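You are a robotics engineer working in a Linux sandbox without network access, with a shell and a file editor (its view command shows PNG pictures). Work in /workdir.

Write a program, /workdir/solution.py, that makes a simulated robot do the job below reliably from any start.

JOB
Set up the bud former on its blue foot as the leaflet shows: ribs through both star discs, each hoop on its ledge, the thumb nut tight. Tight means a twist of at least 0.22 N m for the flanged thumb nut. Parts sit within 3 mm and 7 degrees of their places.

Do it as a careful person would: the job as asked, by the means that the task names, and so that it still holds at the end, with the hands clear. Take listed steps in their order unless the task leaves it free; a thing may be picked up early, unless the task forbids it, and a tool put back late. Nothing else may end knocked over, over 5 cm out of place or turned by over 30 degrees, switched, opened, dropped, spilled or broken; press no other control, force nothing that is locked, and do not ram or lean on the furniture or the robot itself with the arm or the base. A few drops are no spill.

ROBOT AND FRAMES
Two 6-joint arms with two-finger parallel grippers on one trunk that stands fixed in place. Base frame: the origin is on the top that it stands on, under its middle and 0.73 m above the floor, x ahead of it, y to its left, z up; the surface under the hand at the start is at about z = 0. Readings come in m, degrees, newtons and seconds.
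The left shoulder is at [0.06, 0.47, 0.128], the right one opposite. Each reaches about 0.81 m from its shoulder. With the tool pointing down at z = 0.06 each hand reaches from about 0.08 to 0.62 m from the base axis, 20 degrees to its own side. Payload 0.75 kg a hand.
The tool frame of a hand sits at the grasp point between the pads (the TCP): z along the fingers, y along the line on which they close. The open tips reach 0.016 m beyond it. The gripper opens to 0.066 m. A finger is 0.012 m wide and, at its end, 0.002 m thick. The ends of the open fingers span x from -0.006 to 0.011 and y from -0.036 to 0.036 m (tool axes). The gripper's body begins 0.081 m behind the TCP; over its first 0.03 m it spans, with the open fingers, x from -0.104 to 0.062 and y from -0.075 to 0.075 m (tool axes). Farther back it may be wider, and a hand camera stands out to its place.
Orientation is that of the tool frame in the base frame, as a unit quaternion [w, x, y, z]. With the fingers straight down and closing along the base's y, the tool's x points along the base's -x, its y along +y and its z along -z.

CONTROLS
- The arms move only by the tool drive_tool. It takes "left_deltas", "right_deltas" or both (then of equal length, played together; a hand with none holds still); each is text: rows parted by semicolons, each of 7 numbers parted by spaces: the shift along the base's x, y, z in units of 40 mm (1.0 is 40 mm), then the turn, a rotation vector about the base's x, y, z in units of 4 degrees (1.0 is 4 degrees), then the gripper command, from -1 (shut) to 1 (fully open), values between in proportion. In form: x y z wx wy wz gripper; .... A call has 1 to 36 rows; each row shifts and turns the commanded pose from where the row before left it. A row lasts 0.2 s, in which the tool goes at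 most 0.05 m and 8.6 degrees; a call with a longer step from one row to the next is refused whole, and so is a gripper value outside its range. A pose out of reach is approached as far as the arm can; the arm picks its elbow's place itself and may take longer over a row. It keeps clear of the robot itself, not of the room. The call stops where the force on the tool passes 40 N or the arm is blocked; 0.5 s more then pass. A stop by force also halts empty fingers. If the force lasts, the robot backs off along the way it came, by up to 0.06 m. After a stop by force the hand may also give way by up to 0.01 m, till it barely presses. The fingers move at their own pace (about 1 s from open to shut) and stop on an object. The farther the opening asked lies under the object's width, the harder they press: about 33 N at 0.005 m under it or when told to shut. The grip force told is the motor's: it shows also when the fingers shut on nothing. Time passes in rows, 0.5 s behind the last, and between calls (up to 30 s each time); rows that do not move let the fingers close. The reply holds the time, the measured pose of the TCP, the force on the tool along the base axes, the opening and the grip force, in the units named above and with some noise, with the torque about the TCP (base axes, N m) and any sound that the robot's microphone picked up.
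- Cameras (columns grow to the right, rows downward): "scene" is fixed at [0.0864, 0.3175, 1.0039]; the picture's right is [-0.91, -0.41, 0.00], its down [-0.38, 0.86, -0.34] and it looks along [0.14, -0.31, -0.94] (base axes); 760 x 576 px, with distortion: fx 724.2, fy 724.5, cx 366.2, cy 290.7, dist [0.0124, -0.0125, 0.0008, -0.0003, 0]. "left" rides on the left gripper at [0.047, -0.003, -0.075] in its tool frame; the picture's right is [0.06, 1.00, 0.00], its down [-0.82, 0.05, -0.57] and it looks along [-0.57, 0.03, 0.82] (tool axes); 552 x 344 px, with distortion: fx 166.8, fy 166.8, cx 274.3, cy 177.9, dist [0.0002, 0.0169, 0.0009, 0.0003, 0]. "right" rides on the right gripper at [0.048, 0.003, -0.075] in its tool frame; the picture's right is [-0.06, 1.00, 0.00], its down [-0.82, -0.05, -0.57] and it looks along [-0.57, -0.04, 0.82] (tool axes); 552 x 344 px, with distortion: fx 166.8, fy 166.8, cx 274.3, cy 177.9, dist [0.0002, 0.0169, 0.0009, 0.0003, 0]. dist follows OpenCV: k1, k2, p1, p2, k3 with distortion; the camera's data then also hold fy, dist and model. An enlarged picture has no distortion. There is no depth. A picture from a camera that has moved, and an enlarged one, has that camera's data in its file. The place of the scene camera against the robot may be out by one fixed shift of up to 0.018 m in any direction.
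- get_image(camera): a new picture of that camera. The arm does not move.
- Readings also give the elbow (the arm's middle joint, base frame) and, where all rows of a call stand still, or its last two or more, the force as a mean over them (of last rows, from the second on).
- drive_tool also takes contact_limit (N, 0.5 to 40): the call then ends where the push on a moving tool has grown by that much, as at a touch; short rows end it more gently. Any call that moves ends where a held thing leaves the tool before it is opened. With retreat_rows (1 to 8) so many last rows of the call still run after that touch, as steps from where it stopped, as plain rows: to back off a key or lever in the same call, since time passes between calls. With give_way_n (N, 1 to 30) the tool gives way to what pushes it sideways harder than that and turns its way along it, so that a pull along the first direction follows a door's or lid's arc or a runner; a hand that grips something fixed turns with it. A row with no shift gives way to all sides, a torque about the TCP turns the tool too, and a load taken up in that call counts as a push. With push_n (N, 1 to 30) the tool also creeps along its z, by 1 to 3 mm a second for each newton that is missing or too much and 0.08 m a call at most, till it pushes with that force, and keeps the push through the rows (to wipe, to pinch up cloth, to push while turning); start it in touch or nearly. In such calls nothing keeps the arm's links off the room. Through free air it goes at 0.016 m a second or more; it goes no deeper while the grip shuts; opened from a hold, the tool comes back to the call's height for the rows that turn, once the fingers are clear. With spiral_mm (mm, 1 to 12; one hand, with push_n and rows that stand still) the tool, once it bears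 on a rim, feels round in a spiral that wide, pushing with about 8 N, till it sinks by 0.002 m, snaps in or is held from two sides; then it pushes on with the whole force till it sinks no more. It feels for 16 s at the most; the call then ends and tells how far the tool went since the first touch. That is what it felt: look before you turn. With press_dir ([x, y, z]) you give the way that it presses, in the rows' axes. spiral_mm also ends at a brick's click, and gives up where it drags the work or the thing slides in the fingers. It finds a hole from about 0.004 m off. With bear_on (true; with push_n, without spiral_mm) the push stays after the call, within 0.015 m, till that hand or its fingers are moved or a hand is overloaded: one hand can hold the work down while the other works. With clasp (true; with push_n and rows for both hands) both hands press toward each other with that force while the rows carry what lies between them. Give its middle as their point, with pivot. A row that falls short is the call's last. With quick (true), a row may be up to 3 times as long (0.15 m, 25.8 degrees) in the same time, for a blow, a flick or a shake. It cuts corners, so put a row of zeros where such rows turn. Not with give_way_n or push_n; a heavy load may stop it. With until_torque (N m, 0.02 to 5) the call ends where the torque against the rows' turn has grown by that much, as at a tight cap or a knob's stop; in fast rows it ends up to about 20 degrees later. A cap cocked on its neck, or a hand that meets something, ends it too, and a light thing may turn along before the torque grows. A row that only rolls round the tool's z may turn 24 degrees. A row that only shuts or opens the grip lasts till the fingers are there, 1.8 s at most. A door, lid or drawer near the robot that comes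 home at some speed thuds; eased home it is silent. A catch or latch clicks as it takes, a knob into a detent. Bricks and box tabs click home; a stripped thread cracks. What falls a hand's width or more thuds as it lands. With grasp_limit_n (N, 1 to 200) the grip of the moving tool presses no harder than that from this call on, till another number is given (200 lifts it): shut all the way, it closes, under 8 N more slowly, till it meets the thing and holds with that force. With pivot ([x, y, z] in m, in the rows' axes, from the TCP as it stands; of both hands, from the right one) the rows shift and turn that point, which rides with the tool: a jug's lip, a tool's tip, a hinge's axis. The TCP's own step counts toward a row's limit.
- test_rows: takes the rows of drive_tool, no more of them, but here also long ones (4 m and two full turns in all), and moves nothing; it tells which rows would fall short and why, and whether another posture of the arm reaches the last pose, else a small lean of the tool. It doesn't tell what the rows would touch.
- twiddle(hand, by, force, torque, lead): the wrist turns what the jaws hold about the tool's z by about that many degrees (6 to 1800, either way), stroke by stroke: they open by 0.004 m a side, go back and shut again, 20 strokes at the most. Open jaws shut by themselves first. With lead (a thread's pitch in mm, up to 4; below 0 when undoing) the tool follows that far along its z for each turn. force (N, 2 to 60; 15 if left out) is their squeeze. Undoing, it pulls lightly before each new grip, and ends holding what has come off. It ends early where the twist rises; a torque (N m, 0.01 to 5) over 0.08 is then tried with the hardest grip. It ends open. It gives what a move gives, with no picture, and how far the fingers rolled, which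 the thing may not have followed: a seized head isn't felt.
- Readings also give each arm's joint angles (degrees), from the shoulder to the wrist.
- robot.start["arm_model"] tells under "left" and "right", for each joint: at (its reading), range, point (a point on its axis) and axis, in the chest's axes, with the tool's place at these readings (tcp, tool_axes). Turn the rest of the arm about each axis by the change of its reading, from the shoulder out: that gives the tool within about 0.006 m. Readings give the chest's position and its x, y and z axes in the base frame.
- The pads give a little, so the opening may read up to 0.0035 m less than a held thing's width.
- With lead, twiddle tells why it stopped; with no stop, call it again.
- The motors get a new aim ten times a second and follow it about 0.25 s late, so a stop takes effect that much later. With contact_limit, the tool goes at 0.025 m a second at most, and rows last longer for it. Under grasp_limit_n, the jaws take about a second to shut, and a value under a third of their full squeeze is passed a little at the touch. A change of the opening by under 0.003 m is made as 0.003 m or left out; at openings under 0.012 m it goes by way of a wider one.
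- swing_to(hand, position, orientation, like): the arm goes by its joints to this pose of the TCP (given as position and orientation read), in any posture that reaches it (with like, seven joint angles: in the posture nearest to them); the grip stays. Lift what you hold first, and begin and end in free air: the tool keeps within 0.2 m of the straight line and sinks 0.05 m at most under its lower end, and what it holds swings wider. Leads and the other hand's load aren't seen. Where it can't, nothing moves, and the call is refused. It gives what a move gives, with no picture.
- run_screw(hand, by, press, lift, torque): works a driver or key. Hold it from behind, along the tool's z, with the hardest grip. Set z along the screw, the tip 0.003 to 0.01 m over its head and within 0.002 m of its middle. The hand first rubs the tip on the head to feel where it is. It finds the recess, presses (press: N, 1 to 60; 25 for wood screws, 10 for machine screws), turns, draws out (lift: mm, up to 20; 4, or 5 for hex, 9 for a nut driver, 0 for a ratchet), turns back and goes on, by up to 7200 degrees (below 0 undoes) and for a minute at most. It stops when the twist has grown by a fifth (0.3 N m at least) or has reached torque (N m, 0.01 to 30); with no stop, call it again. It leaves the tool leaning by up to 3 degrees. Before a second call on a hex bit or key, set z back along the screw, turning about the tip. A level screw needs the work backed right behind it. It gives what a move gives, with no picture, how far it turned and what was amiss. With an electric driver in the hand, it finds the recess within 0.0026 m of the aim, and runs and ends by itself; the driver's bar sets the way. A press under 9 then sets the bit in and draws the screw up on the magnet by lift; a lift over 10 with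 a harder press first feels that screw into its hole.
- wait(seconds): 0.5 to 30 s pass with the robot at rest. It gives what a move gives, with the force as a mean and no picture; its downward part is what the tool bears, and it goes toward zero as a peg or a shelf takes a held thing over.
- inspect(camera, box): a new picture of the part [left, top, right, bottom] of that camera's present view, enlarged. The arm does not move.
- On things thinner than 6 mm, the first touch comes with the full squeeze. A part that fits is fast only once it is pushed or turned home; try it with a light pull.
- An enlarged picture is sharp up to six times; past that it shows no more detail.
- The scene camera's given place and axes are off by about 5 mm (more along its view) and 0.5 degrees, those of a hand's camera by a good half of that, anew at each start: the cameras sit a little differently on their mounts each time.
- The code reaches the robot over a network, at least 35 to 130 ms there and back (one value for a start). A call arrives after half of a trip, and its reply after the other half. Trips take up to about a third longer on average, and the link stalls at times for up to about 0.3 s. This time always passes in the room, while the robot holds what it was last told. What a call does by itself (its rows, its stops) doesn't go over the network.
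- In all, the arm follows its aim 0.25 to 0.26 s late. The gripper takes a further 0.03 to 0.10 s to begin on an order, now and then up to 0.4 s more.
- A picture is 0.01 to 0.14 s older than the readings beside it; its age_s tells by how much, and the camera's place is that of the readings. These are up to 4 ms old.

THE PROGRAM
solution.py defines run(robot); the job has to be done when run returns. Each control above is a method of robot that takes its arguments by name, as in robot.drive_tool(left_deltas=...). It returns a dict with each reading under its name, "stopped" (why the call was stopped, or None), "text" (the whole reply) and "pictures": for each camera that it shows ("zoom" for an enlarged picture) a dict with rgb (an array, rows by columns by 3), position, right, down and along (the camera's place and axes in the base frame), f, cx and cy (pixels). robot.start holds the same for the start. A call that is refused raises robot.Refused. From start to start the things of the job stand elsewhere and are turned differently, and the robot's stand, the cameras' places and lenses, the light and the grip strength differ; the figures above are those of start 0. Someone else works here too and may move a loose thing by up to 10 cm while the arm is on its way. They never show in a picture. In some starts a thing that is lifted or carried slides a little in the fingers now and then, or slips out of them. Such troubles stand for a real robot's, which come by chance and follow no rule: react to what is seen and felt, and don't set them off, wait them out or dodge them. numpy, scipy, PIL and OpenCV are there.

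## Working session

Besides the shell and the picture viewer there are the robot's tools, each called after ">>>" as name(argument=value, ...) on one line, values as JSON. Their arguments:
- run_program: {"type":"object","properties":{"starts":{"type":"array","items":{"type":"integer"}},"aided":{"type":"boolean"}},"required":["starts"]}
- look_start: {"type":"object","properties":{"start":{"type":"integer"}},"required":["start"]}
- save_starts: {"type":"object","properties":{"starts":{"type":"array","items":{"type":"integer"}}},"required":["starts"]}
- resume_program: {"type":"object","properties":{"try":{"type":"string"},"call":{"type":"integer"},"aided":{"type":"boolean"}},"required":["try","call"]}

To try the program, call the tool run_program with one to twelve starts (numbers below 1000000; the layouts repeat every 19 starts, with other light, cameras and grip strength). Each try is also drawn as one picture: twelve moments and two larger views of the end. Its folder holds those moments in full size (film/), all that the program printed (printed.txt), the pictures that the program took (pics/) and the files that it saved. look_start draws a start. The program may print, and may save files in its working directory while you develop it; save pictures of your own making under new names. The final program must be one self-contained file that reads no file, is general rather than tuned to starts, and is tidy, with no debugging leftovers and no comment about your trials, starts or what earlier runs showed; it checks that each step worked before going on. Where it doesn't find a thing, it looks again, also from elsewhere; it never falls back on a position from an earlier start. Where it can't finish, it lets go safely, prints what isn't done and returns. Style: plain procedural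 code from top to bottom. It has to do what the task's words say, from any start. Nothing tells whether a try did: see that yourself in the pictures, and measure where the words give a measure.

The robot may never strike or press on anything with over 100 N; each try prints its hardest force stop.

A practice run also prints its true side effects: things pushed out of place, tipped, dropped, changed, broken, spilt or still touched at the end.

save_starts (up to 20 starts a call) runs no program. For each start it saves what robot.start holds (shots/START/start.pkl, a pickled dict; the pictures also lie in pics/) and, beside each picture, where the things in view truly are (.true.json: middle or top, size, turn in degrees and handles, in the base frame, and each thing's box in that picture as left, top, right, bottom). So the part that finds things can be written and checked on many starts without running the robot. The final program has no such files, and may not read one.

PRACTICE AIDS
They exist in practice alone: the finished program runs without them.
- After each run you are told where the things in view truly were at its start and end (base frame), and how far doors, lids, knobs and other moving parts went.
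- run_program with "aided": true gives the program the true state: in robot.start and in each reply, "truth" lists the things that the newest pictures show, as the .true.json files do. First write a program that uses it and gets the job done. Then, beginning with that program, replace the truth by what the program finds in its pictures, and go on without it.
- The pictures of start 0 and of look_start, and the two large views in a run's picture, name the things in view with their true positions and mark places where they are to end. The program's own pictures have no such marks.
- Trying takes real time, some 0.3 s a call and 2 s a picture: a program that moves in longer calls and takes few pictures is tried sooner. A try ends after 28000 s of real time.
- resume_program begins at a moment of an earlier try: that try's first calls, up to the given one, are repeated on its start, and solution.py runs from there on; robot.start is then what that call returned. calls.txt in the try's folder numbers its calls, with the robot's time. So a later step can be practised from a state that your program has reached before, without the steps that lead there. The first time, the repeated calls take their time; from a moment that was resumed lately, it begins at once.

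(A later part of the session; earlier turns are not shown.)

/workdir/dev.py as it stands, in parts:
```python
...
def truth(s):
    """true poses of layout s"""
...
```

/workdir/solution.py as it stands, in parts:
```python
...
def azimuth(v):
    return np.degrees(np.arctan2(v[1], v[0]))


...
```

```bash
cd /workdir && cat exp_rib.py; echo ------; sed -n '/^def begin/,$p' runs/024_start9/solution.py 2>/dev/null | cut -c1-220 | grep -v "^'" | tail -90; echo -----; cat dry.py dev.py lg.sh sv.py t19.py
```

```text
def observer(hand, S):
    """dev: put the other hand where it sees the rib's foot best"""
    eye = other(hand); arm = arms[eye]; target = apply(S, (30, 0, 50)); best = (-1, None)
    work = [(b, T) for out in (36, 0) for b, T in solids(arms[hand], joints_to(arms[hand], S @ pose((out, 0, 10)) @ inv(arms[hand]["hold"])), 6)]
    cloud = np.vstack([obstacles(eye, (), False)] + [apply(T, b["skin"]) for b, T in work])
    for turn, tilt in product(range(-90, 91, 15), (50, 65, 80)):
        gaze = spin(azimuth(target - arm["shoulder"]) + turn) @ pose(turn=(0, 180 - tilt, 0))
        T = pose(target) @ gaze @ pose((0, 0, -300), (0, 10, 0)) @ pose(-arm["mount"][:3, 3])
        q = joints_to(arm, T)
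        if strain(arm, q) < 3 and room(eye, q, cloud) > 30:
            v = dict(state["lenses"][eye], T=eye_pose(arm, q, arm["cal"]))
            p, _ = seen_edges(v, [(body_of(RIBS[0]), S @ pose((0, 0, 14)))], bodies([arms[hand]["load"]]) + work[4:])
            score = (p[:, 2] < 90).sum() * (0.3 + abs(unit(target - v["T"][:3, 3]) @ S[:3, 1]))
            best = max(best, (score, q), key=lambda b: b[0])
    log("observer", best[0])
    state["watch"] = None
    if best[1] is not None:
        fixtures["work"] = dict(skin=cloud), SAME
        try:
            travel(eye, best[1])
            state["watch"] = things["foot"]["T"]
        except Trouble:
            pass
        del fixtures["work"]


def rel(S, T, point):
    D = inv(S) @ T
    return np.r_[apply(D, point) - point, turn_of(D)]


def watch(hand, tag, F, seat):
    own = inv(F @ seat) @ part_pose(hand)
    if state["watch"] is None:
        return log("W", tag, "own", rel(SAME, own, (33, 0, 0)))
    name, E = arms[hand]["load"], state["watch"]
    view = picture(other(hand), apply(E @ seat, block(0, 80, -10, 10, -5, 130)), 5)
    load = [(body_of(name), E @ seat @ own)]
    E, s1, _ = match(view, assembly(), [E], 25, (3, 3, 3, 0.4, 0.4, 0.5), load)
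    state["watch"] = E
    pads = E @ seat @ own @ inv(arms[hand]["hold"]) @ pose((2.5, 0, 10))
    poses = [pads @ pose(turn=(0, a, 0)) @ inv(pads) @ E @ seat @ own for a in range(-6, 7, 1)]
    T, s2, _ = match(view, [(body_of(name), SAME)], poses, 12, (2, 1, 2, 0.7, 1, 0.7), [(b, E @ P) for b, P in assembly()])
    keep("watch", view, name=name, T=T, share=s2)
    log("W", tag, "own", rel(SAME, own, (33, 0, 0)), "obs", rel(E @ seat, T, (33, 0, 0)), s1, s2)


def through(hand, poses, pace):
    """Carry the held part through the poses."""
    stops = [tool_pose(hand)] + [T @ inv(arms[hand]["hold"]) for T in poses]
    follow(hand, [joints_now(hand)] + [q for A, B in zip(stops, stops[1:]) for q in line(hand, A, B, pace)[1:]], False)


def slot_in(plan):
    hand, seat, F = plan["hand"], plan["seat"], things["foot"]["T"]
    arm = arms[hand]

    def rib_at(out, side, lean, yaw, up=16):
        return F @ seat @ pose((20 + out, side, up + 24), (0, lean, 0)) @ spin(yaw) @ pose((-20, 0, -24))

    def reached(z):
        return apply(inv(F @ seat) @ part_pose(hand), (20, 0, z))[0] - 20

    travel(hand, joints_to(arm, rib_at(36, 0, 0, 0) @ inv(arm["hold"])))
    observer(hand, F @ seat)
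    check_hold(hand)
    F = sight_foot(hand, F, rod(50, 14, 120))
    view, sides = picture(hand, apply(F @ seat, block(0, 45, -25, 25, 36, 104)), 5), []
    for disc, radius in (("wide disc", 42), ("narrow disc", 33)):
        D = F @ things[disc]["seat"]
        T, share = sight(hand, disc, [D @ spin(a) for a in range(-4, 5, 1)], 1, (0.3, 0.3, 0.3, 0.2, 0.2, 1), view)
        sides.append(np.radians(gap(D, T)[5]) * radius if share > 0.5 else 0)
        log(disc, share, gap(D, T))
    watch(hand, "ready", F, seat)
    for k, (mouth, z, yaw) in enumerate(((22, 24, 10), (13 - 4.2, 84, 5))):
        for shift in (0, 1.5, -1.5, 3, -3):
            y = sides[k] + shift
            land(hand, rib_at(mouth + 4, y - 2, 4, yaw) @ inv(arm["hold"]), (2, 1, 2.5), -(F @ seat)[:3, 0], apply(arm["hold"], (20, 0, z)))
            through(hand, [rib_at(mouth - 1.5, y - 2, 4, yaw), rib_at(mouth - 4.5, y + 3, 4, yaw), rib_at(mouth - 7, y, 4, 0)], 1)
            check_hold(hand, 8)
            watch(hand, f"disc{k}", F, seat)
            log("reached", reached(24), reached(84))
            if reached(z) < (22, 13)[k] - 3:
                break
            carry(hand, rib_at(mouth + 8, y, 4, 0), 3, False)
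        else:
            raise Trouble("no slot")
    carry(hand, rib_at(1, 0, 0, 0), 2, False)
    check_hold(hand)
    watch(hand, "in", F, seat)
    grid = np.mgrid[-4:4.1:0.2, -3:3.1:0.2].reshape(2, -1).T
    chance = np.exp(-0.5 * ((grid / (1.3, 0.9)) ** 2).sum(1))
    for hop in range(16):
        x, y = grid[np.argmax([chance @ np.exp(-norm(grid - g) ** 2) for g in grid])]
        through(hand, [rib_at(x, y, 0, 0, 16), rib_at(x, y, 0, 0, 6)], 2)
        at = apply(inv(F @ seat) @ part_pose(hand), (33, 0, 0)) - (33, 0, 0)
        log("hop", hop, x, y, at)
        if at[2] < 9.5:
            break
        watch(hand, "hop", F, seat)
        if hop % 2:
            sway_about(hand, rib_at(x, y, 0, 0, 6), np.array([1.5, 1.5, 0, 0, 0, 0]))
            watch(hand, "swayed", F, seat)
            if (inv(F @ seat) @ part_pose(hand))[2, 3] < 9:
                break
        chance *= 1 - 0.8 * np.exp(-0.5 * (norm(grid - at[:2]) / 0.5) ** 2)
        carry(hand, rib_at(*at[:2], 0, 0, 17), 3, False)
        check_hold(hand)
    else:
        raise Trouble("no socket")
    carry(hand, rib_at(*at[:2], 0, 0, -1), 2, False)
    check_hold(hand)
    watch(hand, "home", F, seat)
    release(hand, plan["width"])
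    return F


def run(robot):
    try:
        if not begin(robot):
            survey()
            log([n for n, t in things.items() if t["T"] is None])
        for name in ["short sleeve", "wide disc", "long sleeve", "narrow disc"]:
            if things[name]["seat"] is None:
                checkpoint(name)
                install([name], seats(name))
        while names := [r for r in RIBS if things[r]["seat"] is None]:
            checkpoint("rib")
            install(names, [hardest_socket(names[0])])
            if len(names) == 6:
                break
        checkpoint("end")
    except Exception:
        log(traceback.format_exc()); print(traceback.format_exc()[-150:])
        for hand in arms:
            keep("end", picture(hand, [tool_pose(hand)[:3, 3]], 80))
        keep("end", picture("scene", [things["foot"]["T"][:3, 3] + 80 * Z], 120))
------
        arm["true"] = read_pose(hand)
        raise


def follow(hand, path, free=True):
    arm, before = arms[hand], joints_now(hand)
    _follow(hand, path, free)
    if free and np.abs(joints_now(hand) - path[-1]).max() > 2.5:
        log("BIG MISS", joints_now(hand) - path[-1], state["readings"]["text"][:300].replace("\n", " | "))
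    with open("moves.pkl", "ab") as f:
        pickle.dump(dict(hand=hand, path=np.array(path), before=before, after=joints_now(hand), true=joints_for(arm, arm["true"]), free=free, load=arm["load"],
                         clock=state["readings"]["clock"], force=state["readings"][hand + "_contact_force"], torque=state["readings"][hand + "_torque"]), f)


def look_nut(hand, tag, z0=150):
    F = things["foot"]["T"]
    view = picture(hand, apply(F, rod(30, 140, 200)), 5)
    T, share = sight(hand, "nut", [F @ pose((0, 0, z), (0, 0, a)) for z in range(150, 170, 4) for a in (0, 15)], 5, (3, 3, 3, 4, 4, 10), view)
    log("NUT", tag, share, gap(F, T))
    return T


def nut_grip(hand, N, twist):
    """The posture in which the wrist's twist alone turns the nut at N: upright, or as nearly so as the arm reaches."""
    arm = arms[hand]
    for lean in np.arange(0, 8, 0.5):
        T = pose(N[:3, 3] + 13 * Z) @ spin(azimuth(N[:3, 3] - arm["shoulder"])) @ pose(turn=(0, 180 - lean, 0)) @ pose((0, 0, -10))
        q = joints_to(arm, T @ spin(twist))
        if q[2] > 18:
            return q


def twist_now(hand):
    return np.array(state["readings"][hand + "_torque"]) @ tool_pose(hand)[:3, 2]


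def run(robot):
    try:
        begin(robot)
        F, N = things["foot"]["T"], things["nut"]["T"]
        hand = min(arms, key=lambda h: norm(F[:3, 3] - arms[h]["shoulder"])); arm = arms[hand]; eye = other(hand)
        set_jaws(hand, 44)
        N = pose(F[:3, 3] + 164 * Z)
        P = tool_at(arm, nut_grip(hand, N, 0))
        log("lean", 180 - tilt_of(P))
        travel(hand, joints_to(arm, P @ pose(turn=(0, -12, 0)) @ pose((0, 0, -28))))
        N = look_nut(hand, "own")
        glide(hand, tool_at(arm, nut_grip(hand, N, 0)), 3)
        log("at", gap(tool_at(arm, nut_grip(hand, N, 0)), tool_pose(hand)))
        start = -135 - wrap(azimuth(N[:3, 0]) + 15 - azimuth(tool_at(arm, nut_grip(hand, N, -135))[:3, 1]), 30)
        for k in range(14):
            a = nut_grip(hand, N, start)
            follow(hand, list(np.linspace(joints_now(hand), a, 40)), False)
            log("start", gap(tool_at(arm, a), tool_pose(hand)), twist_now(hand), a)
            set_jaws(hand, 0)
            log("shut", gap(tool_at(arm, a), tool_pose(hand)), opening_now(hand), twist_now(hand))
            N = pose((0, 0, -270 / 360 * 1.25)) @ N
            b = nut_grip(hand, N, start + 270)
            try:
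                count = 36 if N[2, 3] > 157 else 108
                path = [q + lag(q, np.eye(6)[5]) for q in np.linspace(a, b, count)]
                for first in range(0, count, 36):
                    drive(hand, path[first:first + 36], until_torque=0.25)
                    log("turned", joints_now(hand)[5], opening_now(hand), twist_now(hand), gap(tool_at(arm, b), tool_pose(hand))[:3], np.array(state["readings"][hand + "_contact_force"]))
            except Trouble as e:
                log("STOP", e, joints_now(hand), opening_now(hand), twist_now(hand), )
                look_nut(eye, "stop")
                if N[2, 3] < 158:
                    break
            look_nut(eye, "turned")
            set_jaws(hand, 44)
        checkpoint("snug")
        q = joints_now(hand)
        for k in range(1, 30):
            p = q + lag(q, np.eye(6)[5]) + (0, 0, 0, 0, 0, k)
            drive(hand, [p] * 3)
            log("more", k, joints_now(hand)[5] - q[5], twist_now(hand), opening_now(hand), [l for l in state["readings"]["text"].split("\n") if not l.startswith(("left", "right", "chest", "clock"))])
            if abs(twist_now(hand)) > 0.5 + 0.3 * (F[0, 3] > 350):
                break
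        look_nut(eye, "tight")
        follow(hand, [joints_now(hand)] * 2, False)
        set_jaws(hand, 44)
        look_nut(eye, "free")
    except Exception:
        log(traceback.format_exc()); print(traceback.format_exc()[-150:])
        for hand in arms:
            keep("end", picture(hand, [tool_pose(hand)[:3, 3]], 80))
        keep("end", picture("scene", [things["foot"]["T"][:3, 3] + 80 * Z], 120))
RESUME = [
]
-----
# dry.py statefile : run solution.py's run() on a kinematic mock from a checkpoint, pictures faked
import sys,os,base64,pickle,zlib,numpy as np
st=os.path.abspath(sys.argv[1]); os.makedirs('/tmp/dry',exist_ok=True); src=open('/workdir/solution.py').read(); os.chdir('/tmp/dry')
for f in os.listdir('.'): os.remove(f)
g={}; exec(compile(src,'solution.py','exec'),g); g['RESUME']=[base64.b64encode(open(st,'rb').read())]
from scipy.spatial.transform import Rotation
class M:
    Refused=RuntimeError
    def __init__(s): s.r=dict(pickle.loads(zlib.decompress(open(st,'rb').read()))['state']['readings']); s.r['stopped']=None; s.r['text']=''; s.start=dict(s.r)
    def drive_tool(s,**k):
        for h in('left','right'):
            for row in k[h+'_deltas'].split(';') if h+'_deltas' in k else ():
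                v=np.array(row.split(),float); assert np.linalg.norm(v[:3])*40<=50 and np.linalg.norm(v[3:6])*4<=8.6,row
                s.r[h+'_grip_width']=max((v[6]+1)*0.033,g.get('WIDTH',0)/1000); s.r['clock']+=0.2
            if h+'_deltas' in k:
                a=g['arms'][h]; q=g['joints_for'](a,a['aim']); q=q-g['lag'](q-g['lag'](q,0),0); T=g['links'](a,q)[1]; q=Rotation.from_matrix(T[:3,:3]).as_quat(); s.r[h+'_orientation']=[q[3],*q[:3]]; s.r[h+'_position']=T[:3,3]/1000
        s.r['clock']+=0.6
        return dict(s.r)
    def twiddle(s,**k): return dict(s.r,text='it stopped as the twist rose')
    def wait(s,**k): return dict(s.r)
    def inspect(s,camera,box):
        T=g['read_pose'](camera)@g['arms'][camera]['mount'] if camera!='scene' else g['state']['lenses']['scene']['T']
        return dict(pictures=dict(zoom=dict(rgb=np.zeros((34,55,3),np.uint8),position=T[:3,3]/1000,right=T[:3,0],down=T[:3,1],along=T[:3,2],f=17,cx=27,cy=17)))
g['match']=lambda view,parts,poses,*a,**k:(poses[len(poses)//2],0.9,np.eye(6))
g['fit']=lambda view,parts,T,*a,**k:(T,0.9,np.eye(6))
jf=g['jaws_for']
def jaws_for(w): g['WIDTH']=w; return jf(w)
g['jaws_for']=jaws_for
g['run'](M())
print(os.popen("grep -E 'PLAN|Trouble|Error|line ' /tmp/dry/log.txt | cut -c1-150").read())
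import pickle,glob,sys,time,os,json
for f in sorted(glob.glob('/workdir/src/[a-y]_*.py')): exec(compile(open(f).read(),f,'exec'))
np.set_printoptions(precision=2,suppress=True,linewidth=200)
QUIET=[False]
def log(*a):
    if not QUIET[0]: print(*[round(float(x), 2) if isinstance(x, (float, np.floating)) else x for x in a])
def keep(*a,**k): pass
def rundir(n,s='*'): return glob.glob('/workdir/runs/%03d_*start%s'%(n,s))[0]
def views(n,s='*'):
    out=[None]
    with open(rundir(n,s)+'/views.pkl','rb') as f:
        while True:
            try: out.append(pickle.load(f))
            except Exception: return out
def restore(d):
    """set globals as they were when the view was kept; return the view"""
    things.clear(); things.update({n:dict(t) for n,t in d['things'].items()}); arms.update({h:dict(a) for h,a in d['arms'].items()}); state['readings']=d['readings']
    for n,T in d['fixtures'].items():
        if n in fixtures: fixtures[n]=(fixtures[n][0],T)
        elif n=='leaflet': fixtures[n]=(LEAFLET,T)
    v=make_view(dict(rgb=cv2.imdecode(d['png'],1),right=X,down=Y,along=Z,position=(0,0,0),f=1,cx=0,cy=0))
    v.update({k:d[k] for k in ('T','f','centre','dist','q') if k in d})
    cam=min(arms,key=lambda h:norm(tool_pose(h)[:3,3]-v['T'][:3,3])) if 'q' in d else 'scene'; v['camera']=cam
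    v['fingers']=[b for hand in arms for b in solids(arms[hand], joints_now(hand), opening_now(hand))[:2 if hand == cam else 4]]
    return v
def overlay(view,bs,others=(),sc=1.0,col=(0,255,0),im=None,text=''):
    if im is None: im=cv2.resize(view['rgb'],None,fx=sc,fy=sc,interpolation=cv2.INTER_CUBIC if sc>1 else cv2.INTER_AREA)
    if len(bs):
        p,a=seen_edges(view,bs,others,1500)
        for u,v in (project(view,p)+0.5)*sc-0.5: cv2.circle(im,(int(u*16),int(v*16)),9,col,-1,cv2.LINE_AA,4)
    if text: cv2.putText(im,text,(4,14),0,0.5,(0,0,0),3,cv2.LINE_AA); cv2.putText(im,text,(4,14),0,0.5,(255,255,0),1,cv2.LINE_AA)
    return im
def show(ims,cols=2,name='a'):
    h=max(i.shape[0] for i in ims);w=max(i.shape[1] for i in ims)
    g=np.zeros((h*((len(ims)+cols-1)//cols),w*cols,3),np.uint8)
    for k,i in enumerate(ims): g[(k//cols)*h:(k//cols)*h+i.shape[0],(k%cols)*w:(k%cols)*w+i.shape[1]]=i
    cv2.imwrite(f'/workdir/v/{name}.png',g[...,::-1])
def back(view,uv,z):
    d=view['T'][:3,:3]@np.r_[(np.array(uv)-view['centre'])/view['f'],1]; e=view['T'][:3,3]
    return e+d*(z-e[2])/d[2]
class Mock:
    """kinematic stand-in: rows move the pose exactly"""
    def __init__(s,n):
        s.start=pickle.load(open(f'/workdir/shots/{n}/start.pkl','rb')); s.r={k:v for k,v in s.start.items() if k!='pictures'}; s.rows=0
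    def drive_tool(s,**k):
        for h in('left','right'):
            for row in k.get(h+'_deltas','').split(';') if h+'_deltas' in k else ():
                v=np.array(row.split(),float); assert norm(v[:3])*40<=50 and norm(v[3:6])*4<=8.6,row
                w,x,y,z=s.r[h+'_orientation']; q=(Rotation.from_rotvec(v[3:6]*4,degrees=True)*Rotation.from_quat([x,y,z,w])).as_quat()
                s.r[h+'_orientation']=[q[3],*q[:3]]; s.r[h+'_position']=np.array(s.r[h+'_position'])+v[:3]*0.04; s.r[h+'_grip_width']=(v[6]+1)*0.033; s.r['clock']+=0.2
        s.r['clock']+=0.6
        return dict(s.r)

NAMES={'short sleeve':'short sleeve','long sleeve':'long sleeve','wide star disc':'wide disc','narrow star disc':'narrow disc','large former hoop':'large hoop','middle former hoop':'middle hoop','small former hoop':'small hoop','flanged thumb nut':'nut'}
def truth(s):
    """true poses of layout s"""
    out={}; ribs={}
    for f in glob.glob(f'/workdir/shots/{s%19}/pics/*.true.json'):
        for t in json.load(open(f))['things']:
            c=np.array(t['centre'])*1000
            if t['name']=='plywood rib': ribs[round(c[0])]=(c,t['yaw']); continue
            n=NAMES[t['name']]; H=KINDS[n]['body']['middle'][2]
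            out[n]=pose(c,(0,0,t['yaw']))@(pose(turn=(0,90,0)) if 'sleeve' in n and c[2]<13 else SAME)@pose((0,0,-H))
            if 'sleeve' in n and c[2]<13: out[n]=pose(c,(0,0,-8))@spin(90+0)@pose(turn=(0,90,0))@pose((0,0,-H)) 
    c,yaw=ribs[min(ribs)]; out['rack']=R=pose(c,(0,0,yaw))@pose((-46,0,-70))
    for k in range(8): out[f'rib {k+1}']=R@pose((0,36*k,0))
    return out
#!/bin/bash
# lg.sh run start [from [to]] : compact log
grep -v -E " pic |^  |Traceback|CHECKPOINT| cal | cand " runs/$(printf %03d $1)_start$2/log.txt | awk -v a=${3:-0} -v b=${4:-99999} '$1>=a && $1<=b {$1=int($1); $2=""; print}' | sed -E 's/(\.[0-9])[0-9]([] ])/\1\2/g; s/(\.[0-9])[0-9]([] ])/\1\2/g; s/\[ /[/g; s/ \]/]/g; s/ +/ /g' | cut -c1-170
from dev import *
# sv.py run start cols scale idx...   (overlay of known things; idx with 'n' suffix: none)
n,s,cols,sc=int(sys.argv[1]),sys.argv[2],int(sys.argv[3]),float(sys.argv[4]); V=views(n,s); ims=[]
for a in sys.argv[5:]:
    d=V[int(a.rstrip('n'))]; v=restore(d)
    if 'name' in d['info'] and 'T' in d['info']:
        nm=d['info']['name']; bs=[(body_of(nm),d['info']['T'])]; oth=bodies([nm])
    else: bs=bodies(); oth=[]
    ims.append(overlay(v,[] if a.endswith('n') else bs,oth+v['fingers'],sc=sc*552/v['rgb'].shape[1],text=a+' '+d['tag']))
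show(ims,cols)
from dev import *
QUIET[0]=True
def world(s):
    m=Mock(s); fixtures.clear(); start_up(m); W=pickle.load(open(f'v/world{s}.pkl','rb')); fixtures.clear(); fixtures.update(W['fixtures'])
    for n,t in W['things'].items(): things[n]['T']=t['T']
    if s==7: things['short sleeve']['T']=pose((341,306,0))@spin(94)@pose((-18,0,12),(0,90,0))
    return m
def desc(p):
    G=p['grasp']; return '%s %s c%.1f L%d z%d a%d'%(p['name'][0]+p['name'].split()[-1][:1],p['hand'][0],p['cost'],round(180-tilt_of(G))*(1 if G[0,2]>=0 else -1),G[2,3],azimuth((things['foot']['T']@p['seat'])[:3,0]))
def put(n,seat): things[n].update(seat=seat,T=things['foot']['T']@seat)
if __name__=='__main__':
  for s in map(int,sys.argv[1:]):
    world(s); out=[]; t0=time.time()
    for n in ['short sleeve','wide disc','long sleeve','narrow disc']+['rib']*8+HOOPS+['nut']:
        names=[r for r in RIBS if things[r]['seat'] is None] if n=='rib' else [n]
        goals=seats(names[0]) if n!='rib' else [min(seats(names[0]),key=lambda S:abs(azimuth((things['foot']['T']@S)[:3,0])+1))]
        p=make_plan(names,goals)
        if p is None: out.append(n+' NONE '+str(round(azimuth((things['foot']['T']@goals[0])[:3,0])))); put(names[0],goals[0])
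        else: out.append(desc(p)); put(p['name'],p['seat'])
    print(s,things['foot']['T'][:2,3].round(),round(time.time()-t0),'s\n  '+' | '.join(out),flush=True)
```

View /workdir/start0/pics/000_scene.png

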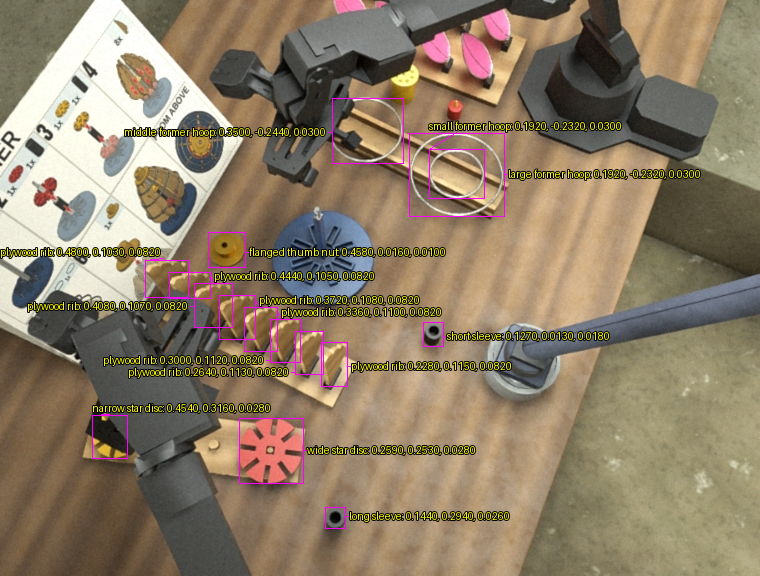

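```bash
cd /workdir && ls runs | tr '\n' ' '; echo; for d in runs/01[5-9]* runs/020*; do echo $d $(grep -c SET $d/log.txt) $(grep -c "SET rib" $d/log.txt) $(tail -3 $d/log.txt | head -1 | cut -c1-100); done; cat t29.py
```

```text
002_start2 003_start2 004_start2 005_start2 006_start17 006_start2 007_start2 008_start2 009_start17 009_start2 010_start0 010_start10 010_start12 010_start3 010_start4 010_start7 011_start0 011_start1 011_start10 011_start11 011_start2 011_start3 011_start4 011_start5 011_start6 011_start7 011_start8 011_start9 012_start0 012_start2 012_start8 013_start0 014_start0 015_start0 015_start1 015_start2 015_start8 016_start0 017_start0 017_start2 017_start4 017_start5 018_start0 018_start1 018_start7 018_start9 019_start1 020_start9 021_start0 022_start0 023_start0 024_start9 025_start9 
runs/015_start0 6 2 750.8 1204 pic 72 end
runs/015_start1 3 0 429.8 676 pic 50 end
runs/015_start2 4 0 553.7 882 pic 60 end
runs/015_start8 0 0 200.2 391 pic 29 end
runs/016_start0 0 0 0.0 3 115 -1 every row is in reach
runs/017_start0 7 3 729.7 1237 pic 107 sight 0.92 rib 4
runs/017_start2 3 0 431.0 693 pic 51 end
runs/017_start4 3 0 419.8 672 pic 50 end
runs/017_start5 5 1 524.2 858 pic 72 end
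runs/018_start0 0 0 581.1 787 moved [-2.58 0.76 47.14 2.14 -1.91 54.32] [ 57.1 43.22 34.33 4.58 102.51 121.34]
runs/018_start1 0 0 350.0 543 moved [ 0.1 -0. 0.1 -0. -0. 0. ] [ 60.43 48.16 18.86 -2.93 111.96 115.11] 0.0
runs/018_start7 0 0 439.0 640 moved [-0. -0.1 0.2 0. 0. -0. ] [ 58.23 47.67 21.94 2.02 110.08 175.34] 0.0
runs/018_start9 0 0 278.2 499 pic 38 end
runs/019_start1 0 0 653.0 657 NUT tight 0.97 [ 0.83 0.09 159.06 -0.35 -0.09 -10.23]
runs/020_start9 0 0 554.2 533 NUT tight 0.88 [ -0.96 0.59 155.15 0.43 -0.31 -1.75]
from t19 import *
for s in map(int,sys.argv[1:]):
    world(s); F=things['foot']['T']; print('layout',s,F[:2,3].round(),'rack x',[round(things[r]['T'][0,3]) for r in RIBS], 'y',round(things[RIBS[0]]['T'][1,3]))
    for n in ['short sleeve','wide disc','long sleeve','narrow disc']: put(n,seats(n)[0])
    gs=KINDS['rib']['grasps']
    picks={}
    for h in arms:
        cl={n:obstacles(h,[n],False) for n in RIBS}
        picks[h]=np.array([[best_pick(h,[n],G,w,cl)[0] for n in RIBS] for c,w,G in gs])
    saved={r:things[r]['T'] for r in RIBS}
    for k,a in enumerate((0,-45,45,-90,90,-135,135,180)):
        seat=pose((0,0,16))@spin(a); row=[]
        n=RIBS[k]
        for h in arms:
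            cl={n:obstacles(h,[n],False)}
            pl=np.array([c+best_place(h,n,G,w,cl,[seat])[0] for c,w,G in gs])
            tot=(pl[:,None]+picks[h]).min(0)
            row.append('%s place %.1f (%d) by rib %s'%(h[0],pl.min(),np.isfinite(pl).sum(),' '.join('%3.0f'%v if v<99 else '  -' for v in tot)))
        print('%5d'%a,' | '.join(row),flush=True)
        put(n,seat)
```

```bash
cd /workdir && ./lg.sh 17 0 200 730 | cut -c1-150 | head -230
```

```text
201 land [1.2 -1.5 0.3] [-0.0 -0.1 -0.0]
201 see short sleeve 0.9 [-0.2 -0.3 0.1 0.0 0.0 -0.4]
204 land [-1.2 -2.2 -0.6] [0.2 -0.1 -0.2]
207 land [0.1 -1.2 0.5] [0.1 -0.1 0.0]
209 shut 22.7 32.8 [-0.6 -0.9 0.5 -0.1 0.1 -0.0]
212 hold 0.9 [0.4 0.5 0.2 0.0 0.3 -0.] 22.7
223 hold 0.9 [-0.7 0.6 0.7 0.0 -0.3 0.1] 22.7
223 foot 0.9 [-3.1 -1.2 2.2 -0.2 -0.2 0.1]
226 land [-0.3 0.1 -0.1] [-0.0 0.1 0.1]
226 feed 32.7 [0.0 -0.3 -32.7 0.0 -0.1 -0.1] [-1.8 -7.3 -4.9]
227 feed 24.0 [-0.8 0.3 -24.0 0.2 0.2 0.1] [-1.1 -7.3 -5.]
229 feed 17.0 [-0.3 0.5 -17.0 -0.2 0.1 0.1] [-0.7 -5.5 -2.7]
231 feed 10.1 [-0.1 0.1 -10.1 -0.1 -0. 0.1] [1.3 3.1 -0.8]
233 feed 4.8 [-0.1 -0.8 -4.8 -0.3 0.1 0.0] [0.5 0.9 -0.7]
235 feed 0.0 [-2.2 -1.0 -0.0 -0.4 0.4 -0.0] [2. 2.7 -1.6]
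237 down [-2.3 -0.6 -2.6 -0.1 0.3 -0.2]
240 down [-2.3 -1.2 -3.3 -0.2 0.6 -0.3]
243 down [-2.5 -0.9 -4.9 -0.4 0.7 -0.6]
246 down [-2.2 -1.3 -4.0 -0.1 0.4 -0.4]
249 down [-1.9 -1.4 -3.7 -0.2 0.5 -0.3]
251 down [-1.8 -1.5 -4.0 -0.4 0.6 -0.4]
251 hold 0.8 [-0.0 -0.1 0.2 0.1 0.2 -0.1] 22.7
258 SET short sleeve 0.9 [0.3 1.6 -1.9 -0.0 0.7 0.0]
258 PLAN wide disc left 2.2 54.3 lean 30.0 drop 0 -90.0
286 see wide disc 0.9 [1.1 0.3 1.1 0.0 0.3 0.0]
290 land [-0.9 -0.7 -0.2] [-0.2 0.0 0.1]
290 see wide disc 0.9 [-0.1 0.0 -0.1 0.0 0.0 -0.0]
293 land [-0.0 0.5 -0.4] [-0.0 -0.1 -0.0]
295 shut 52.5 32.8 [-0.0 -0.5 -0.5 0.0 0.0 0.0]
298 hold 0.9 [0.2 -1.4 0.3 -0.4 0.1 0.6] 52.5
310 hold 0.9 [0.2 1.7 0.1 -0.1 -0.3 0.0] 52.5
310 foot 0.8 [-0.4 -0.3 0.5 -0.2 -0.3 -0.0]
313 land [-0.5 -0.1 0.9] [-0.0 -0.0 -0.0]
313 feed 31.2 [0.1 -0.2 -31.2 0.0 0.0 0.0] [2.4 -14.5 4.]
315 feed 21.6 [-0.0 -0.7 -21.6 -0.1 -0.0 0.0] [3.4 -13.3 2.8]
316 feed 13.7 [-0.1 -0.9 -13.7 -0.1 0.0 -0.0] [0.6 -4.2 -0.4]
318 feed 4.5 [-0.5 -0.8 -4.5 -0.2 0.2 0.1] [0.1 7.6 -5.9]
320 feed -3.5 [-0.9 -0.6 3.5 -0.1 -0.0 -0.0] [-0.1 3.3 -4.1]
322 down [-0.4 0.1 2.8 -0.1 -0.1 -0.1]
325 down [-0.6 -0.0 -0.2 0.0 -0.2 -0.1]
328 down [-0.4 -0.1 -0.7 -0. -0.2 -0.0]
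330 down [0.2 -0.1 -0.3 -0.0 -0.1 0.0]
330 hold 0.9 [0.2 -0.1 -0.3 0. -2.1 0.1] 52.5
337 SET wide disc 0.9 [-0. -0.0 0.3 -0.1 0.1 -0.3]
337 PLAN long sleeve left 0.9 24 lean 30.0 drop 0 -90.0
357 see long sleeve 0.9 [1.1 0.3 0.6 -0.3 -0.4 0.0]
360 land [1.0 -0.1 -0.0] [-0.1 0. 0.0]
360 see long sleeve 0.9 [-0.1 0.3 0.3 -0.0 -0.0 -0.3]
363 land [-0.9 0.5 -0.6] [0.0 -0.1 0.0]
364 shut 22.7 33.1 [0.2 0.7 -1.1 -0.0 0.1 -0.0]
367 hold 0.9 [0.2 0.4 0.1 -0.1 0.0 0.3] 22.7
376 hold 0.9 [-0.5 -0.5 0.1 0.1 -0.0 0.2] 22.7
376 foot 0.8 [-0.3 0.3 -0.2 -0.1 0.0 0.1]
379 land [-0.6 -1.0 0.3] [-0.2 0.0 -0.1]
379 feed 32.3 [0.9 0.7 -32.3 0.2 -0.0 0.1] [-2.6 2.2 -2.9]
381 feed 23.2 [-0.6 0.2 -23.2 -0. 0.2 -0.0] [3.5 -4.9 1.]
382 feed 14.2 [0.0 0.2 -14.2 -0.0 0.0 0.0] [-3.4 4.5 -4.5]
384 feed 5.3 [0.8 -0.1 -5.3 0.0 -0.2 0.0] [-4. 6.3 -5.2]
386 feed -5.2 [0.6 -0.1 5.2 0.0 -0.1 -0.0] [-0.9 2.4 -5.2]
388 down [-0. -0.9 -0.3 0.0 0.0 0.0]
391 down [0.1 0.3 -0.1 0.0 -0.0 -0.0]
394 down [0.7 -0.5 -0.2 -0.0 -0.1 -0.1]
396 down [-0.1 -0.1 0.0 -0.0 -0.1 -0.4]
396 hold 0.9 [-0.0 -0.1 0.0 0.1 -0.0 0.2] 22.7
403 SET long sleeve 0.9 [-0.0 -0.4 0.0 -0.3 -0.0 0.9]
403 PLAN narrow disc left 0.6 58.0 lean 20.0 drop 0 180.0
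416 see narrow disc 0.9 [-0.3 -0.9 0.5 -0.0 -0.1 -0.0]
420 land [-0.3 -0.8 0.8] [-0.1 0.1 0.4]
420 see narrow disc 0.9 [-0.1 0.0 0.2 -0.0 0.0 -0.]
422 land [-1.2 -0.4 -0.3] [0.0 -0.1 0.1]
424 shut 56.3 33.6 [-1.6 0.1 -0.9 0.1 0.3 -0.1]
427 hold 0.9 [-0.6 -1.2 0.5 -0.2 -0. -1.2] 56.3
435 hold 0.9 [-0.8 0.9 0.4 0.0 0.0 -0.0] 56.3
435 foot 0.9 [-0.2 0.2 -0.5 -0.0 -0.0 -0.0]
438 land [0.7 0.0 1.5] [-0.0 0.0 0.0]
442 land [-1.6 0.9 -2.1] [-0.1 -0.3 0.2]
445 land [1.1 -0.0 2.5] [0.2 0.0 0.1]
449 land [0.3 0.3 0.3] [0.1 -0.0 0.1]
449 feed 31.9 [-0.2 -0.3 -31.9 -0.1 0.0 -0.1] [2.2 -3.4 0.4]
451 feed 24.0 [0.2 -0.6 -24.0 -0.1 -0.1 -0.1] [5.3 -9.5 2.4]
453 feed 15.8 [0.2 -0.2 -15.8 -0.1 -0.0 0.2] [-0.7 -0.5 -1.7]
454 feed 6.6 [0.3 -0.4 -6.6 -0.2 -0.1 -0.2] [-3.8 5.6 -3.3]
456 feed -0.9 [0.2 -1.0 0.9 -0.1 -0.1 -0.2] [-4.3 6. -4.]
459 down [-0.0 -0.3 0.4 -0.2 -0.1 0.0]
459 hold 0.9 [-0.1 -0.0 -0.3 -0.0 -0.0 -0.0] 56.3
465 SET narrow disc 0.9 [0.0 0.8 1.1 -0.2 -0.0 0.3]
465 PLAN rib 6 left 4.0 6 lean 30.0 drop 0 0.0
473 see rib 6 0.9 [0.7 0.6 0.3 -0.0 -0.2 -0.7]
477 land [0.1 0.8 -0.3] [-0.0 -0.0 -0.1]
477 see rib 6 0.9 [-0.0 0.5 0.6 -0.1 -0.0 0.2]
480 land [1.2 -0.2 0.8] [0.1 0.0 0.0]
481 shut 5.1 32.9 [0.5 -0.8 1.0 -0.1 -0.1 0.0]
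484 hold 0.9 [-0.0 0.1 0.3 -0.2 -0.4 0.1] 5.1
494 observer 144.82
500 hold 0.8 [-0.3 -1.0 0.5 -0.2 -3.0 -0.7] 5.1
500 foot 0.8 [-1.0 -0.0 0.1 -0.0 0.0 0.1]
500 wide disc 0.0 [0. 0. 0. -0.0 -0. -4.]
500 narrow disc 0.9 [0.0 0.0 0.0 -0.0 -0.0 0.0]
500 W ready own [43.9 -2.3 18.3 -0.4 -2.9 0.6] obs [34.8 -2.2 18.3 -0.6 0.6 0.9] 0.7 0.86
504 land [-1.4 5.1 -8.2] [-1.0 -0.2 -0.1]
509 BIG MISS [0.1 -3.1 6.3 -0.1 -3.1 -1.5] clock: 509.2 | left_position: [0.3761, -0.0246, 0.1651] | left_orientation: [0.207, -0.103, 0.973, 0.021] |
509 land [0.8 6.8 2.9] [-0.2 -0.1 0.4]
513 BIG MISS [-0.2 -1.8 4.1 0.8 -2.3 -1.4] clock: 513.4 | left_position: [0.3756, -0.0262, 0.1646] | left_orientation: [0.214, -0.104, 0.971, 0.023] |
513 land [0.2 5.6 3.9] [0.1 -1. 0.5]
517 land [3.2 6.2 -3.9] [-0.5 0.4 0.0]
522 hold 0.9 [-1.4 -0.1 -0.6 -0.5 0.3 -0.0] 5.1
522 W disc0 own [13.0 -2.9 24.6 -0.2 4.3 0.2] obs [7.4 -3.7 26.6 0.0 6.2 -0.1] 0.6 0.82
522 reached 14.9 19.44
525 land [-0.9 -0.2 -1.0] [0.0 0.4 -0.1]
530 hold 0.8 [-0.0 0.3 0.1 0.3 -1.3 0.1] 5.1
530 W disc1 own [2.9 -1.7 16.9 -0.4 2.4 -0.0] obs [-2.0 -2.2 18.6 -0.2 4. -0.6] 0.7 0.89
530 reached 4.0 6.65
533 hold 0.8 [-0.1 -0.1 -0. -0.0 -1.2 0.1] 5.1
533 W in own [5.9 -0.7 13.4 0.1 -1.4 0.0] obs [-1.2 -1.0 14.5 0.4 0.9 -0.1] 0.7 0.88
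537 hop 0 0.0 0.0 [1.7 -1.4 8.5]
540 hold 0.9 [-0.0 0.8 -0.0 0.3 -1.9 0.3] 5.1
540 W home own [5.6 -2.3 -0.2 -0.3 -1.9 -0.4] obs [-0.0 -1.3 1.3 -0.3 -0.2 -0.1] 0.7 0.85
547 SET rib 6 0.9 [-0.5 -0.5 -1.9 0.6 -0.8 -0.7]
547 PLAN rib 3 left 2.9 6 lean 20.0 drop 0 45.0
561 see rib 3 0.9 [-0.1 -0.6 0.0 -0.1 0.0 0.3]
565 land [1.2 0.9 -1.6] [-0.3 -0.2 0.0]
565 see rib 3 0.9 [0.4 -0.3 0.0 -0.2 -0.1 -0.2]
567 land [0.9 -0.8 -1.7] [-0.1 -0.2 0.0]
568 shut 4.8 32.7 [-0.3 1.7 -1.4 0.1 0.1 -0.0]
572 hold 0.9 [-1.8 -0.6 -0.4 0.1 4.9 0.0] 4.8
586 observer 56.85
592 hold 0.8 [0.0 1.1 1.8 0.0 -4.0 -0.1] 4.8
592 foot 0.6 [-0.1 0.1 0.3 0.0 -0.2 -0.0]
592 wide disc 0.8 [0.3 0.3 -0.4 -0.1 0.0 -0.9]
592 narrow disc 0.7 [0.2 0.1 -0.4 -0.0 0.1 -3.6]
592 W ready own [29.0 -2. 15.0 -0.0 4.1 0.2] obs [28.6 -0.4 16.8 0.3 4.7 0.9] 0.7 0.92
597 land [0.7 0.0 2.8] [0.1 -0.0 0.1]
601 land [-1.0 0.7 0.1] [0.2 0.1 0.0]
606 hold 0.9 [-0.2 0.2 0.1 -0.1 -0.1 -0.0] 4.8
606 W disc0 own [12.3 -1.5 16.9 -0.2 4.2 0.1] obs [10. -0.8 18.8 -0.4 5.6 0.5] 0.8 0.91
606 reached 14.1 18.53
609 land [1.0 -0.7 2.8] [0.3 0.0 -0.1]
613 land [1.6 -1.2 0.9] [0.3 0.1 0.1]
617 land [0.5 -0.5 -1.5] [0.0 -0.0 -0.3]
622 hold 0.9 [0.2 0.2 -0.5 -0.0 0.4 -0.0] 4.8
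622 W disc1 own [0.9 -1.9 16.6 0.0 3.6 -0.1] obs [-0.5 0.2 17.6 0.5 4.6 0.5] 0.7 0.83
622 reached 2.4 6.29
625 hold 0.9 [0.1 -0.5 0.2 -0.0 0.0 -0.0] 4.8
625 W in own [0.9 -1.5 16.4 -0.1 0.0 0.4] obs [-0.2 0.8 17.1 0.1 1.1 1.3] 0.7 0.91
628 hop 0 0.0 0.0 [0.5 -1.1 9.8]
628 W hop own [0.5 -1.1 9.8 -0.2 0.1 -0.2] obs [-0.9 0.5 10.7 -0.0 1.3 0.8] 0.8 0.81
631 hold 0.8 [-0.3 0.3 -0.4 -0.3 -0.1 -0.5] 4.8
634 hop 1 0.0 0.2 [0.9 -1.0 8.8]
636 hold 0.8 [-1.1 0.0 -0.8 0.1 2.8 -0.0] 4.8
636 W home own [5.2 -1.0 2.2 0.0 -2.9 -0.1] obs [-0.4 -0.6 2.5 0.2 1.0 0.1] 0.8 0.85
644 SET rib 3 0.9 [-0.3 0.5 0.0 -0.1 0.3 -1.2]
644 PLAN rib 4 left 2.5 6 lean 20.0 drop 0 90.0
663 see rib 4 0.9 [0.4 -0.6 0.3 -0.1 -0. -0.2]
667 land [0.6 0.3 -0.4] [0.0 0.1 0.1]
667 see rib 4 0.9 [0.4 -0.2 -0.4 -0.2 -0.1 -0.0]
670 land [0.1 -1.1 -1.4] [-0.0 -0.1 -0.1]
671 shut 4.8 32.3 [-0.5 0.8 -1.4 0.0 0.1 0.1]
674 hold 0.9 [-0.3 -0.2 0.3 -0.1 1.2 0.1] 4.8
687 observer 156.32
694 hold 0.8 [-1.8 0.4 0.3 0.1 2.9 -0.0] 4.8
694 foot 0.7 [-0.1 0.1 0.3 -0.1 0.3 0.1]
694 wide disc 0.9 [-0.3 0.1 -0.1 -0.0 -0.0 -0.7]
694 narrow disc 0.8 [-0.1 0.0 0.0 -0.0 -0.0 -1.0]
694 W ready own [36.9 -0.5 17.5 -0.3 -2.9 -0.4] obs [37.6 -0.9 16.7 -1.1 -3.6 -0.0] 0.7 0.92
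699 land [0.1 -0.4 -0.3] [-0.0 -0.1 0.1]
704 hold 0.8 [-0.2 0.0 -0. -0.1 0.8 0.1] 4.8
704 W disc0 own [15.5 -0.1 15.5 -0.1 3.0 -0.1] obs [15.0 -2.0 15.7 -0.4 3.4 -0.2] 0.7 0.92
704 reached 16.8 20.05
707 land [-0.0 -0.5 0.7] [0.3 -0.0 -0.2]
712 hold 0.8 [0.2 -0.0 -0.0 -0.2 -0.7 -0.0] 4.8
712 W disc1 own [0.3 0.1 16.7 -0.2 4.8 -0.1] obs [-0.5 1.6 16.5 0.6 5.0 -0.2] 0.7 0.89
712 reached 2.3 7.43
715 hold 0.8 [-0.1 -0.0 0.2 0.4 0.8 0.1] 4.8
715 W in own [4. 0.7 17.0 0.2 -0.8 -0.2] obs [3.1 0.1 17.0 -0.3 -0.6 0.1] 0.7 0.87
719 hop 0 0.0 0.0 [1.5 0.5 5.8]
721 hold 0.8 [0.2 0.1 -0.0 0.2 -0.5 0.3] 4.8
721 W home own [1.0 0.5 0.6 -0.0 0.6 -0.5] obs [-0.2 1.7 1.0 0.6 1.0 0.2] 0.7 0.93
729 SET rib 4 0.9 [0.4 0.2 0.0 0.0 -0.4 1.0]
```

```bash
cd /workdir && sed -n '/^def run/,$p' runs/018_start9/solution.py | grep -v "^'" | head -40; grep -h " cal " runs/011_start*/log.txt | grep -E "left 14" | cut -c1-70; python3 - <<'E'
from dev import *
for s in range(19):
    t=truth(s); print(s,[round(azimuth(t[n][:3,0]),1) for n in ('wide disc','narrow disc','nut','rack')])
E
grep -E "lean|shut|NUT|STOP|more" runs/024_start9/log.txt | cut -c1-150 | tail -32
```

```text
def run(robot):
    try:
        if not begin(robot):
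            survey()
            log([n for n, t in things.items() if t["T"] is None])
            checkpoint("surveyed")
        F = things["foot"]["T"]
        plan = make_plan(["nut"], seats("nut")); hand = plan["hand"]; arm = arms[hand]; seat = plan["seat"]
        log("PLAN nut", hand, plan["cost"], 180 - tilt_of(plan["grasp"]))
        pick(plan)
        at = lambda z: F @ pose((0, 0, z - seat[2, 3])) @ seat
        travel(hand, joints_to(arm, at(ROD_TOP + 14) @ inv(arm["hold"])))
        check_hold(hand)
        F = sight_foot(hand, F, rod(20, 90, ROD_TOP))
        eye = other(hand)
        travel(eye, vantage(eye, F[:3, 3] + 165 * Z, 260, 0, 75))
        look_nut(eye, "above")
        land(hand, at(ROD_TOP + 4) @ inv(arm["hold"]), 1.0, -Z, arm["hold"][:3, 3])
        for z in (168, 163, 158):
            carry(hand, at(z), 2, False)
            log("down", z, gap(at(z), part_pose(hand)), np.array(state["readings"][hand + "_contact_force"]))
            look_nut(eye, "down")
        sway_about(hand, at(162), np.array([2, 2, 0, 0, 0, 0]))
        log("swayed", gap(at(z), part_pose(hand)))
        look_nut(eye, "swayed")
        release(hand, 29)
        things["nut"]["T"] = N = look_nut(eye, "released")
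        checkpoint("released")
        park(hand); park(eye)
        hand = min(arms, key=lambda h: norm(F[:3, 3] - arms[h]["shoulder"])); arm = arms[hand]; eye = other(hand)
        options = [pose(N[:3, 3], (0, 0, azimuth(N[:3, 0]) + 15 + a)) @ pose((0, 0, 22), (0, 180, 0)) for a in range(0, 360, 30)]
        P = min(options, key=lambda P: strain(arm, joints_to(arm, P)) + abs(joints_to(arm, P)[5]) / 100)
        set_jaws(hand, 44)
        travel(hand, joints_to(arm, pose((0, 0, 25)) @ P))
        N2 = look_nut(hand, "own")
        P = pose(N2[:3, 3] - N[:3, 3]) @ P
        travel(eye, vantage(eye, F[:3, 3] + 165 * Z, 260, 0, 75))
        land(hand, P, 1, -Z)
        log("q", joints_now(hand))
        for k in range(7):
 125.4  170 cal left 14 [325.41 -30.84   0.44] [-0.03 -0.02  0.01  0.0
 120.3  157 cal left 14 [323.07 -28.69   0.14] [ 0.07 -0.01  0.22  0.0
 120.3  151 cal left 14 [364.83  20.76   0.5 ] [ 0.24 -0.35 -0.88 -0.2
 122.0  160 cal left 14 [321.84 -26.4   -0.2 ] [ 0.12 -0.14 -0.1   0.1
 123.7  164 cal left 14 [319.39 -28.81   0.3 ] [-0.16  0.07  0.38 -0. 
 122.6  154 cal left 14 [371.22 -26.57   0.46] [-0.01 -0.21  0.01  0.1
 120.9  161 cal left 14 [321.64  17.85   0.13] [ 0.15 -0.11 -0.35 -0.0
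 123.3  160 cal left 14 [322.03 -34.56  -0.89] [ 0.02  0.06  0.12  0.0
 123.3  161 cal left 14 [320.83 -34.63  -0.17] [-0.06 -0.03 -0.18 -0.0
 125.2  160 cal left 14 [322.7  -31.36   0.25] [ 0.09 -0.21  0.03  0.0
 122.2  161 cal left 14 [322.6  -31.11  -0.05] [-0.09 -0.12 -0.47 -0.0
 124.2  156 cal left 14 [370.23 -32.7   -0.25] [ 0.06 -0.19 -0.17  0.0
0 [np.float64(-162.0), np.float64(-162.0), np.float64(96.0), np.float64(-93.0)]
1 [np.float64(-177.0), np.float64(-177.0), np.float64(88.0), np.float64(-85.0)]
2 [np.float64(-179.0), np.float64(-179.0), np.float64(-89.0), np.float64(-92.0)]
3 [np.float64(-175.0), np.float64(-175.0), np.float64(-19.0), np.float64(-82.0)]
4 [np.float64(-171.0), np.float64(-171.0), np.float64(-171.0), np.float64(-94.0)]
5 [np.float64(-177.0), np.float64(-177.0), np.float64(-60.0), np.float64(-86.0)]
6 [np.float64(159.0), np.float64(159.0), np.float64(171.0), np.float64(-84.0)]
7 [np.float64(180.0), np.float64(180.0), np.float64(-159.0), np.float64(-81.0)]
8 [np.float64(177.0), np.float64(177.0), np.float64(-76.0), np.float64(-90.0)]
9 [np.float64(-176.0), np.float64(-176.0), np.float64(-137.0), np.float64(-95.0)]
10 [np.float64(177.0), np.float64(177.0), np.float64(-14.0), np.float64(-92.0)]
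11 [np.float64(-179.0), np.float64(-179.0), np.float64(5.0), np.float64(-98.0)]
12 [np.float64(-176.0), np.float64(-176.0), np.float64(180.0), np.float64(-90.0)]
13 [np.float64(164.0), np.float64(164.0), np.float64(-179.0), np.float64(-97.0)]
14 [np.float64(-180.0), np.float64(-180.0), np.float64(175.0), np.float64(-83.0)]
15 [np.float64(179.0), np.float64(179.0), np.float64(176.0), np.float64(-93.0)]
16 [np.float64(-179.0), np.float64(-179.0), np.float64(18.0), np.float64(-89.0)]
17 [np.float64(177.0), np.float64(177.0), np.float64(175.0), np.float64(-88.0)]
18 [np.float64(178.0), np.float64(178.0), np.float64(-95.0), np.float64(-91.0)]
 449.4  241 NUT stop 0.84 [ -1.38   1.18 155.12   0.41  -0.06   4.75]
 451.1  243 more 1 0.01 -0.12 28.7 []
 452.3  245 more 2 0.16 -0.37 28.7 []
 453.5  246 more 3 0.78 -0.37 28.7 []
 454.7  248 more 4 2.01 -0.34 28.7 []
 455.9  250 more 5 2.79 -0.31 29.0 []
 457.1  252 more 6 3.94 -0.39 29.0 []
 458.2  254 more 7 4.95 -0.37 29.0 []
 459.4  256 more 8 5.81 -0.34 29.0 []
 460.6  257 more 9 7.07 -0.37 29.3 []
 461.9  259 more 10 7.81 -0.36 29.3 []
 463.1  261 more 11 9.24 -0.33 29.3 []
 464.2  262 more 12 10.08 -0.35 29.3 []
 465.4  264 more 13 11.01 -0.31 29.3 []
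 466.6  266 more 14 12.98 -0.06 28.7 []
 467.8  267 more 15 13.63 -0.11 28.7 []
 469.0  269 more 16 14.97 -0.16 28.4 []
 470.2  270 more 17 15.85 -0.12 28.4 []
 471.4  272 more 18 16.48 -0.15 28.4 []
 472.6  274 more 19 17.91 -0.12 28.4 []
 473.8  276 more 20 18.82 -0.17 28.4 []
 475.1  278 more 21 20.0 -0.11 28.1 []
 476.2  279 more 22 20.89 -0.13 28.1 []
 477.4  280 more 23 21.79 -0.12 28.1 []
 478.6  282 more 24 22.64 -0.11 27.8 []
 479.8  284 more 25 23.42 -0.14 27.8 []
 481.0  285 more 26 24.69 -0.17 27.8 []
 482.2  286 more 27 25.27 -0.14 27.8 []
 483.4  287 more 28 26.58 -0.17 27.8 []
 484.6  289 more 29 27.48 -0.24 27.8 []
 484.6  290 NUT tight 0.91 [ -5.94   5.12 154.9   -0.13  -0.06  -0.97]
 487.4  295 NUT free 0.92 [ -5.95   4.89 154.74  -0.08  -0.13  -2.13]
```

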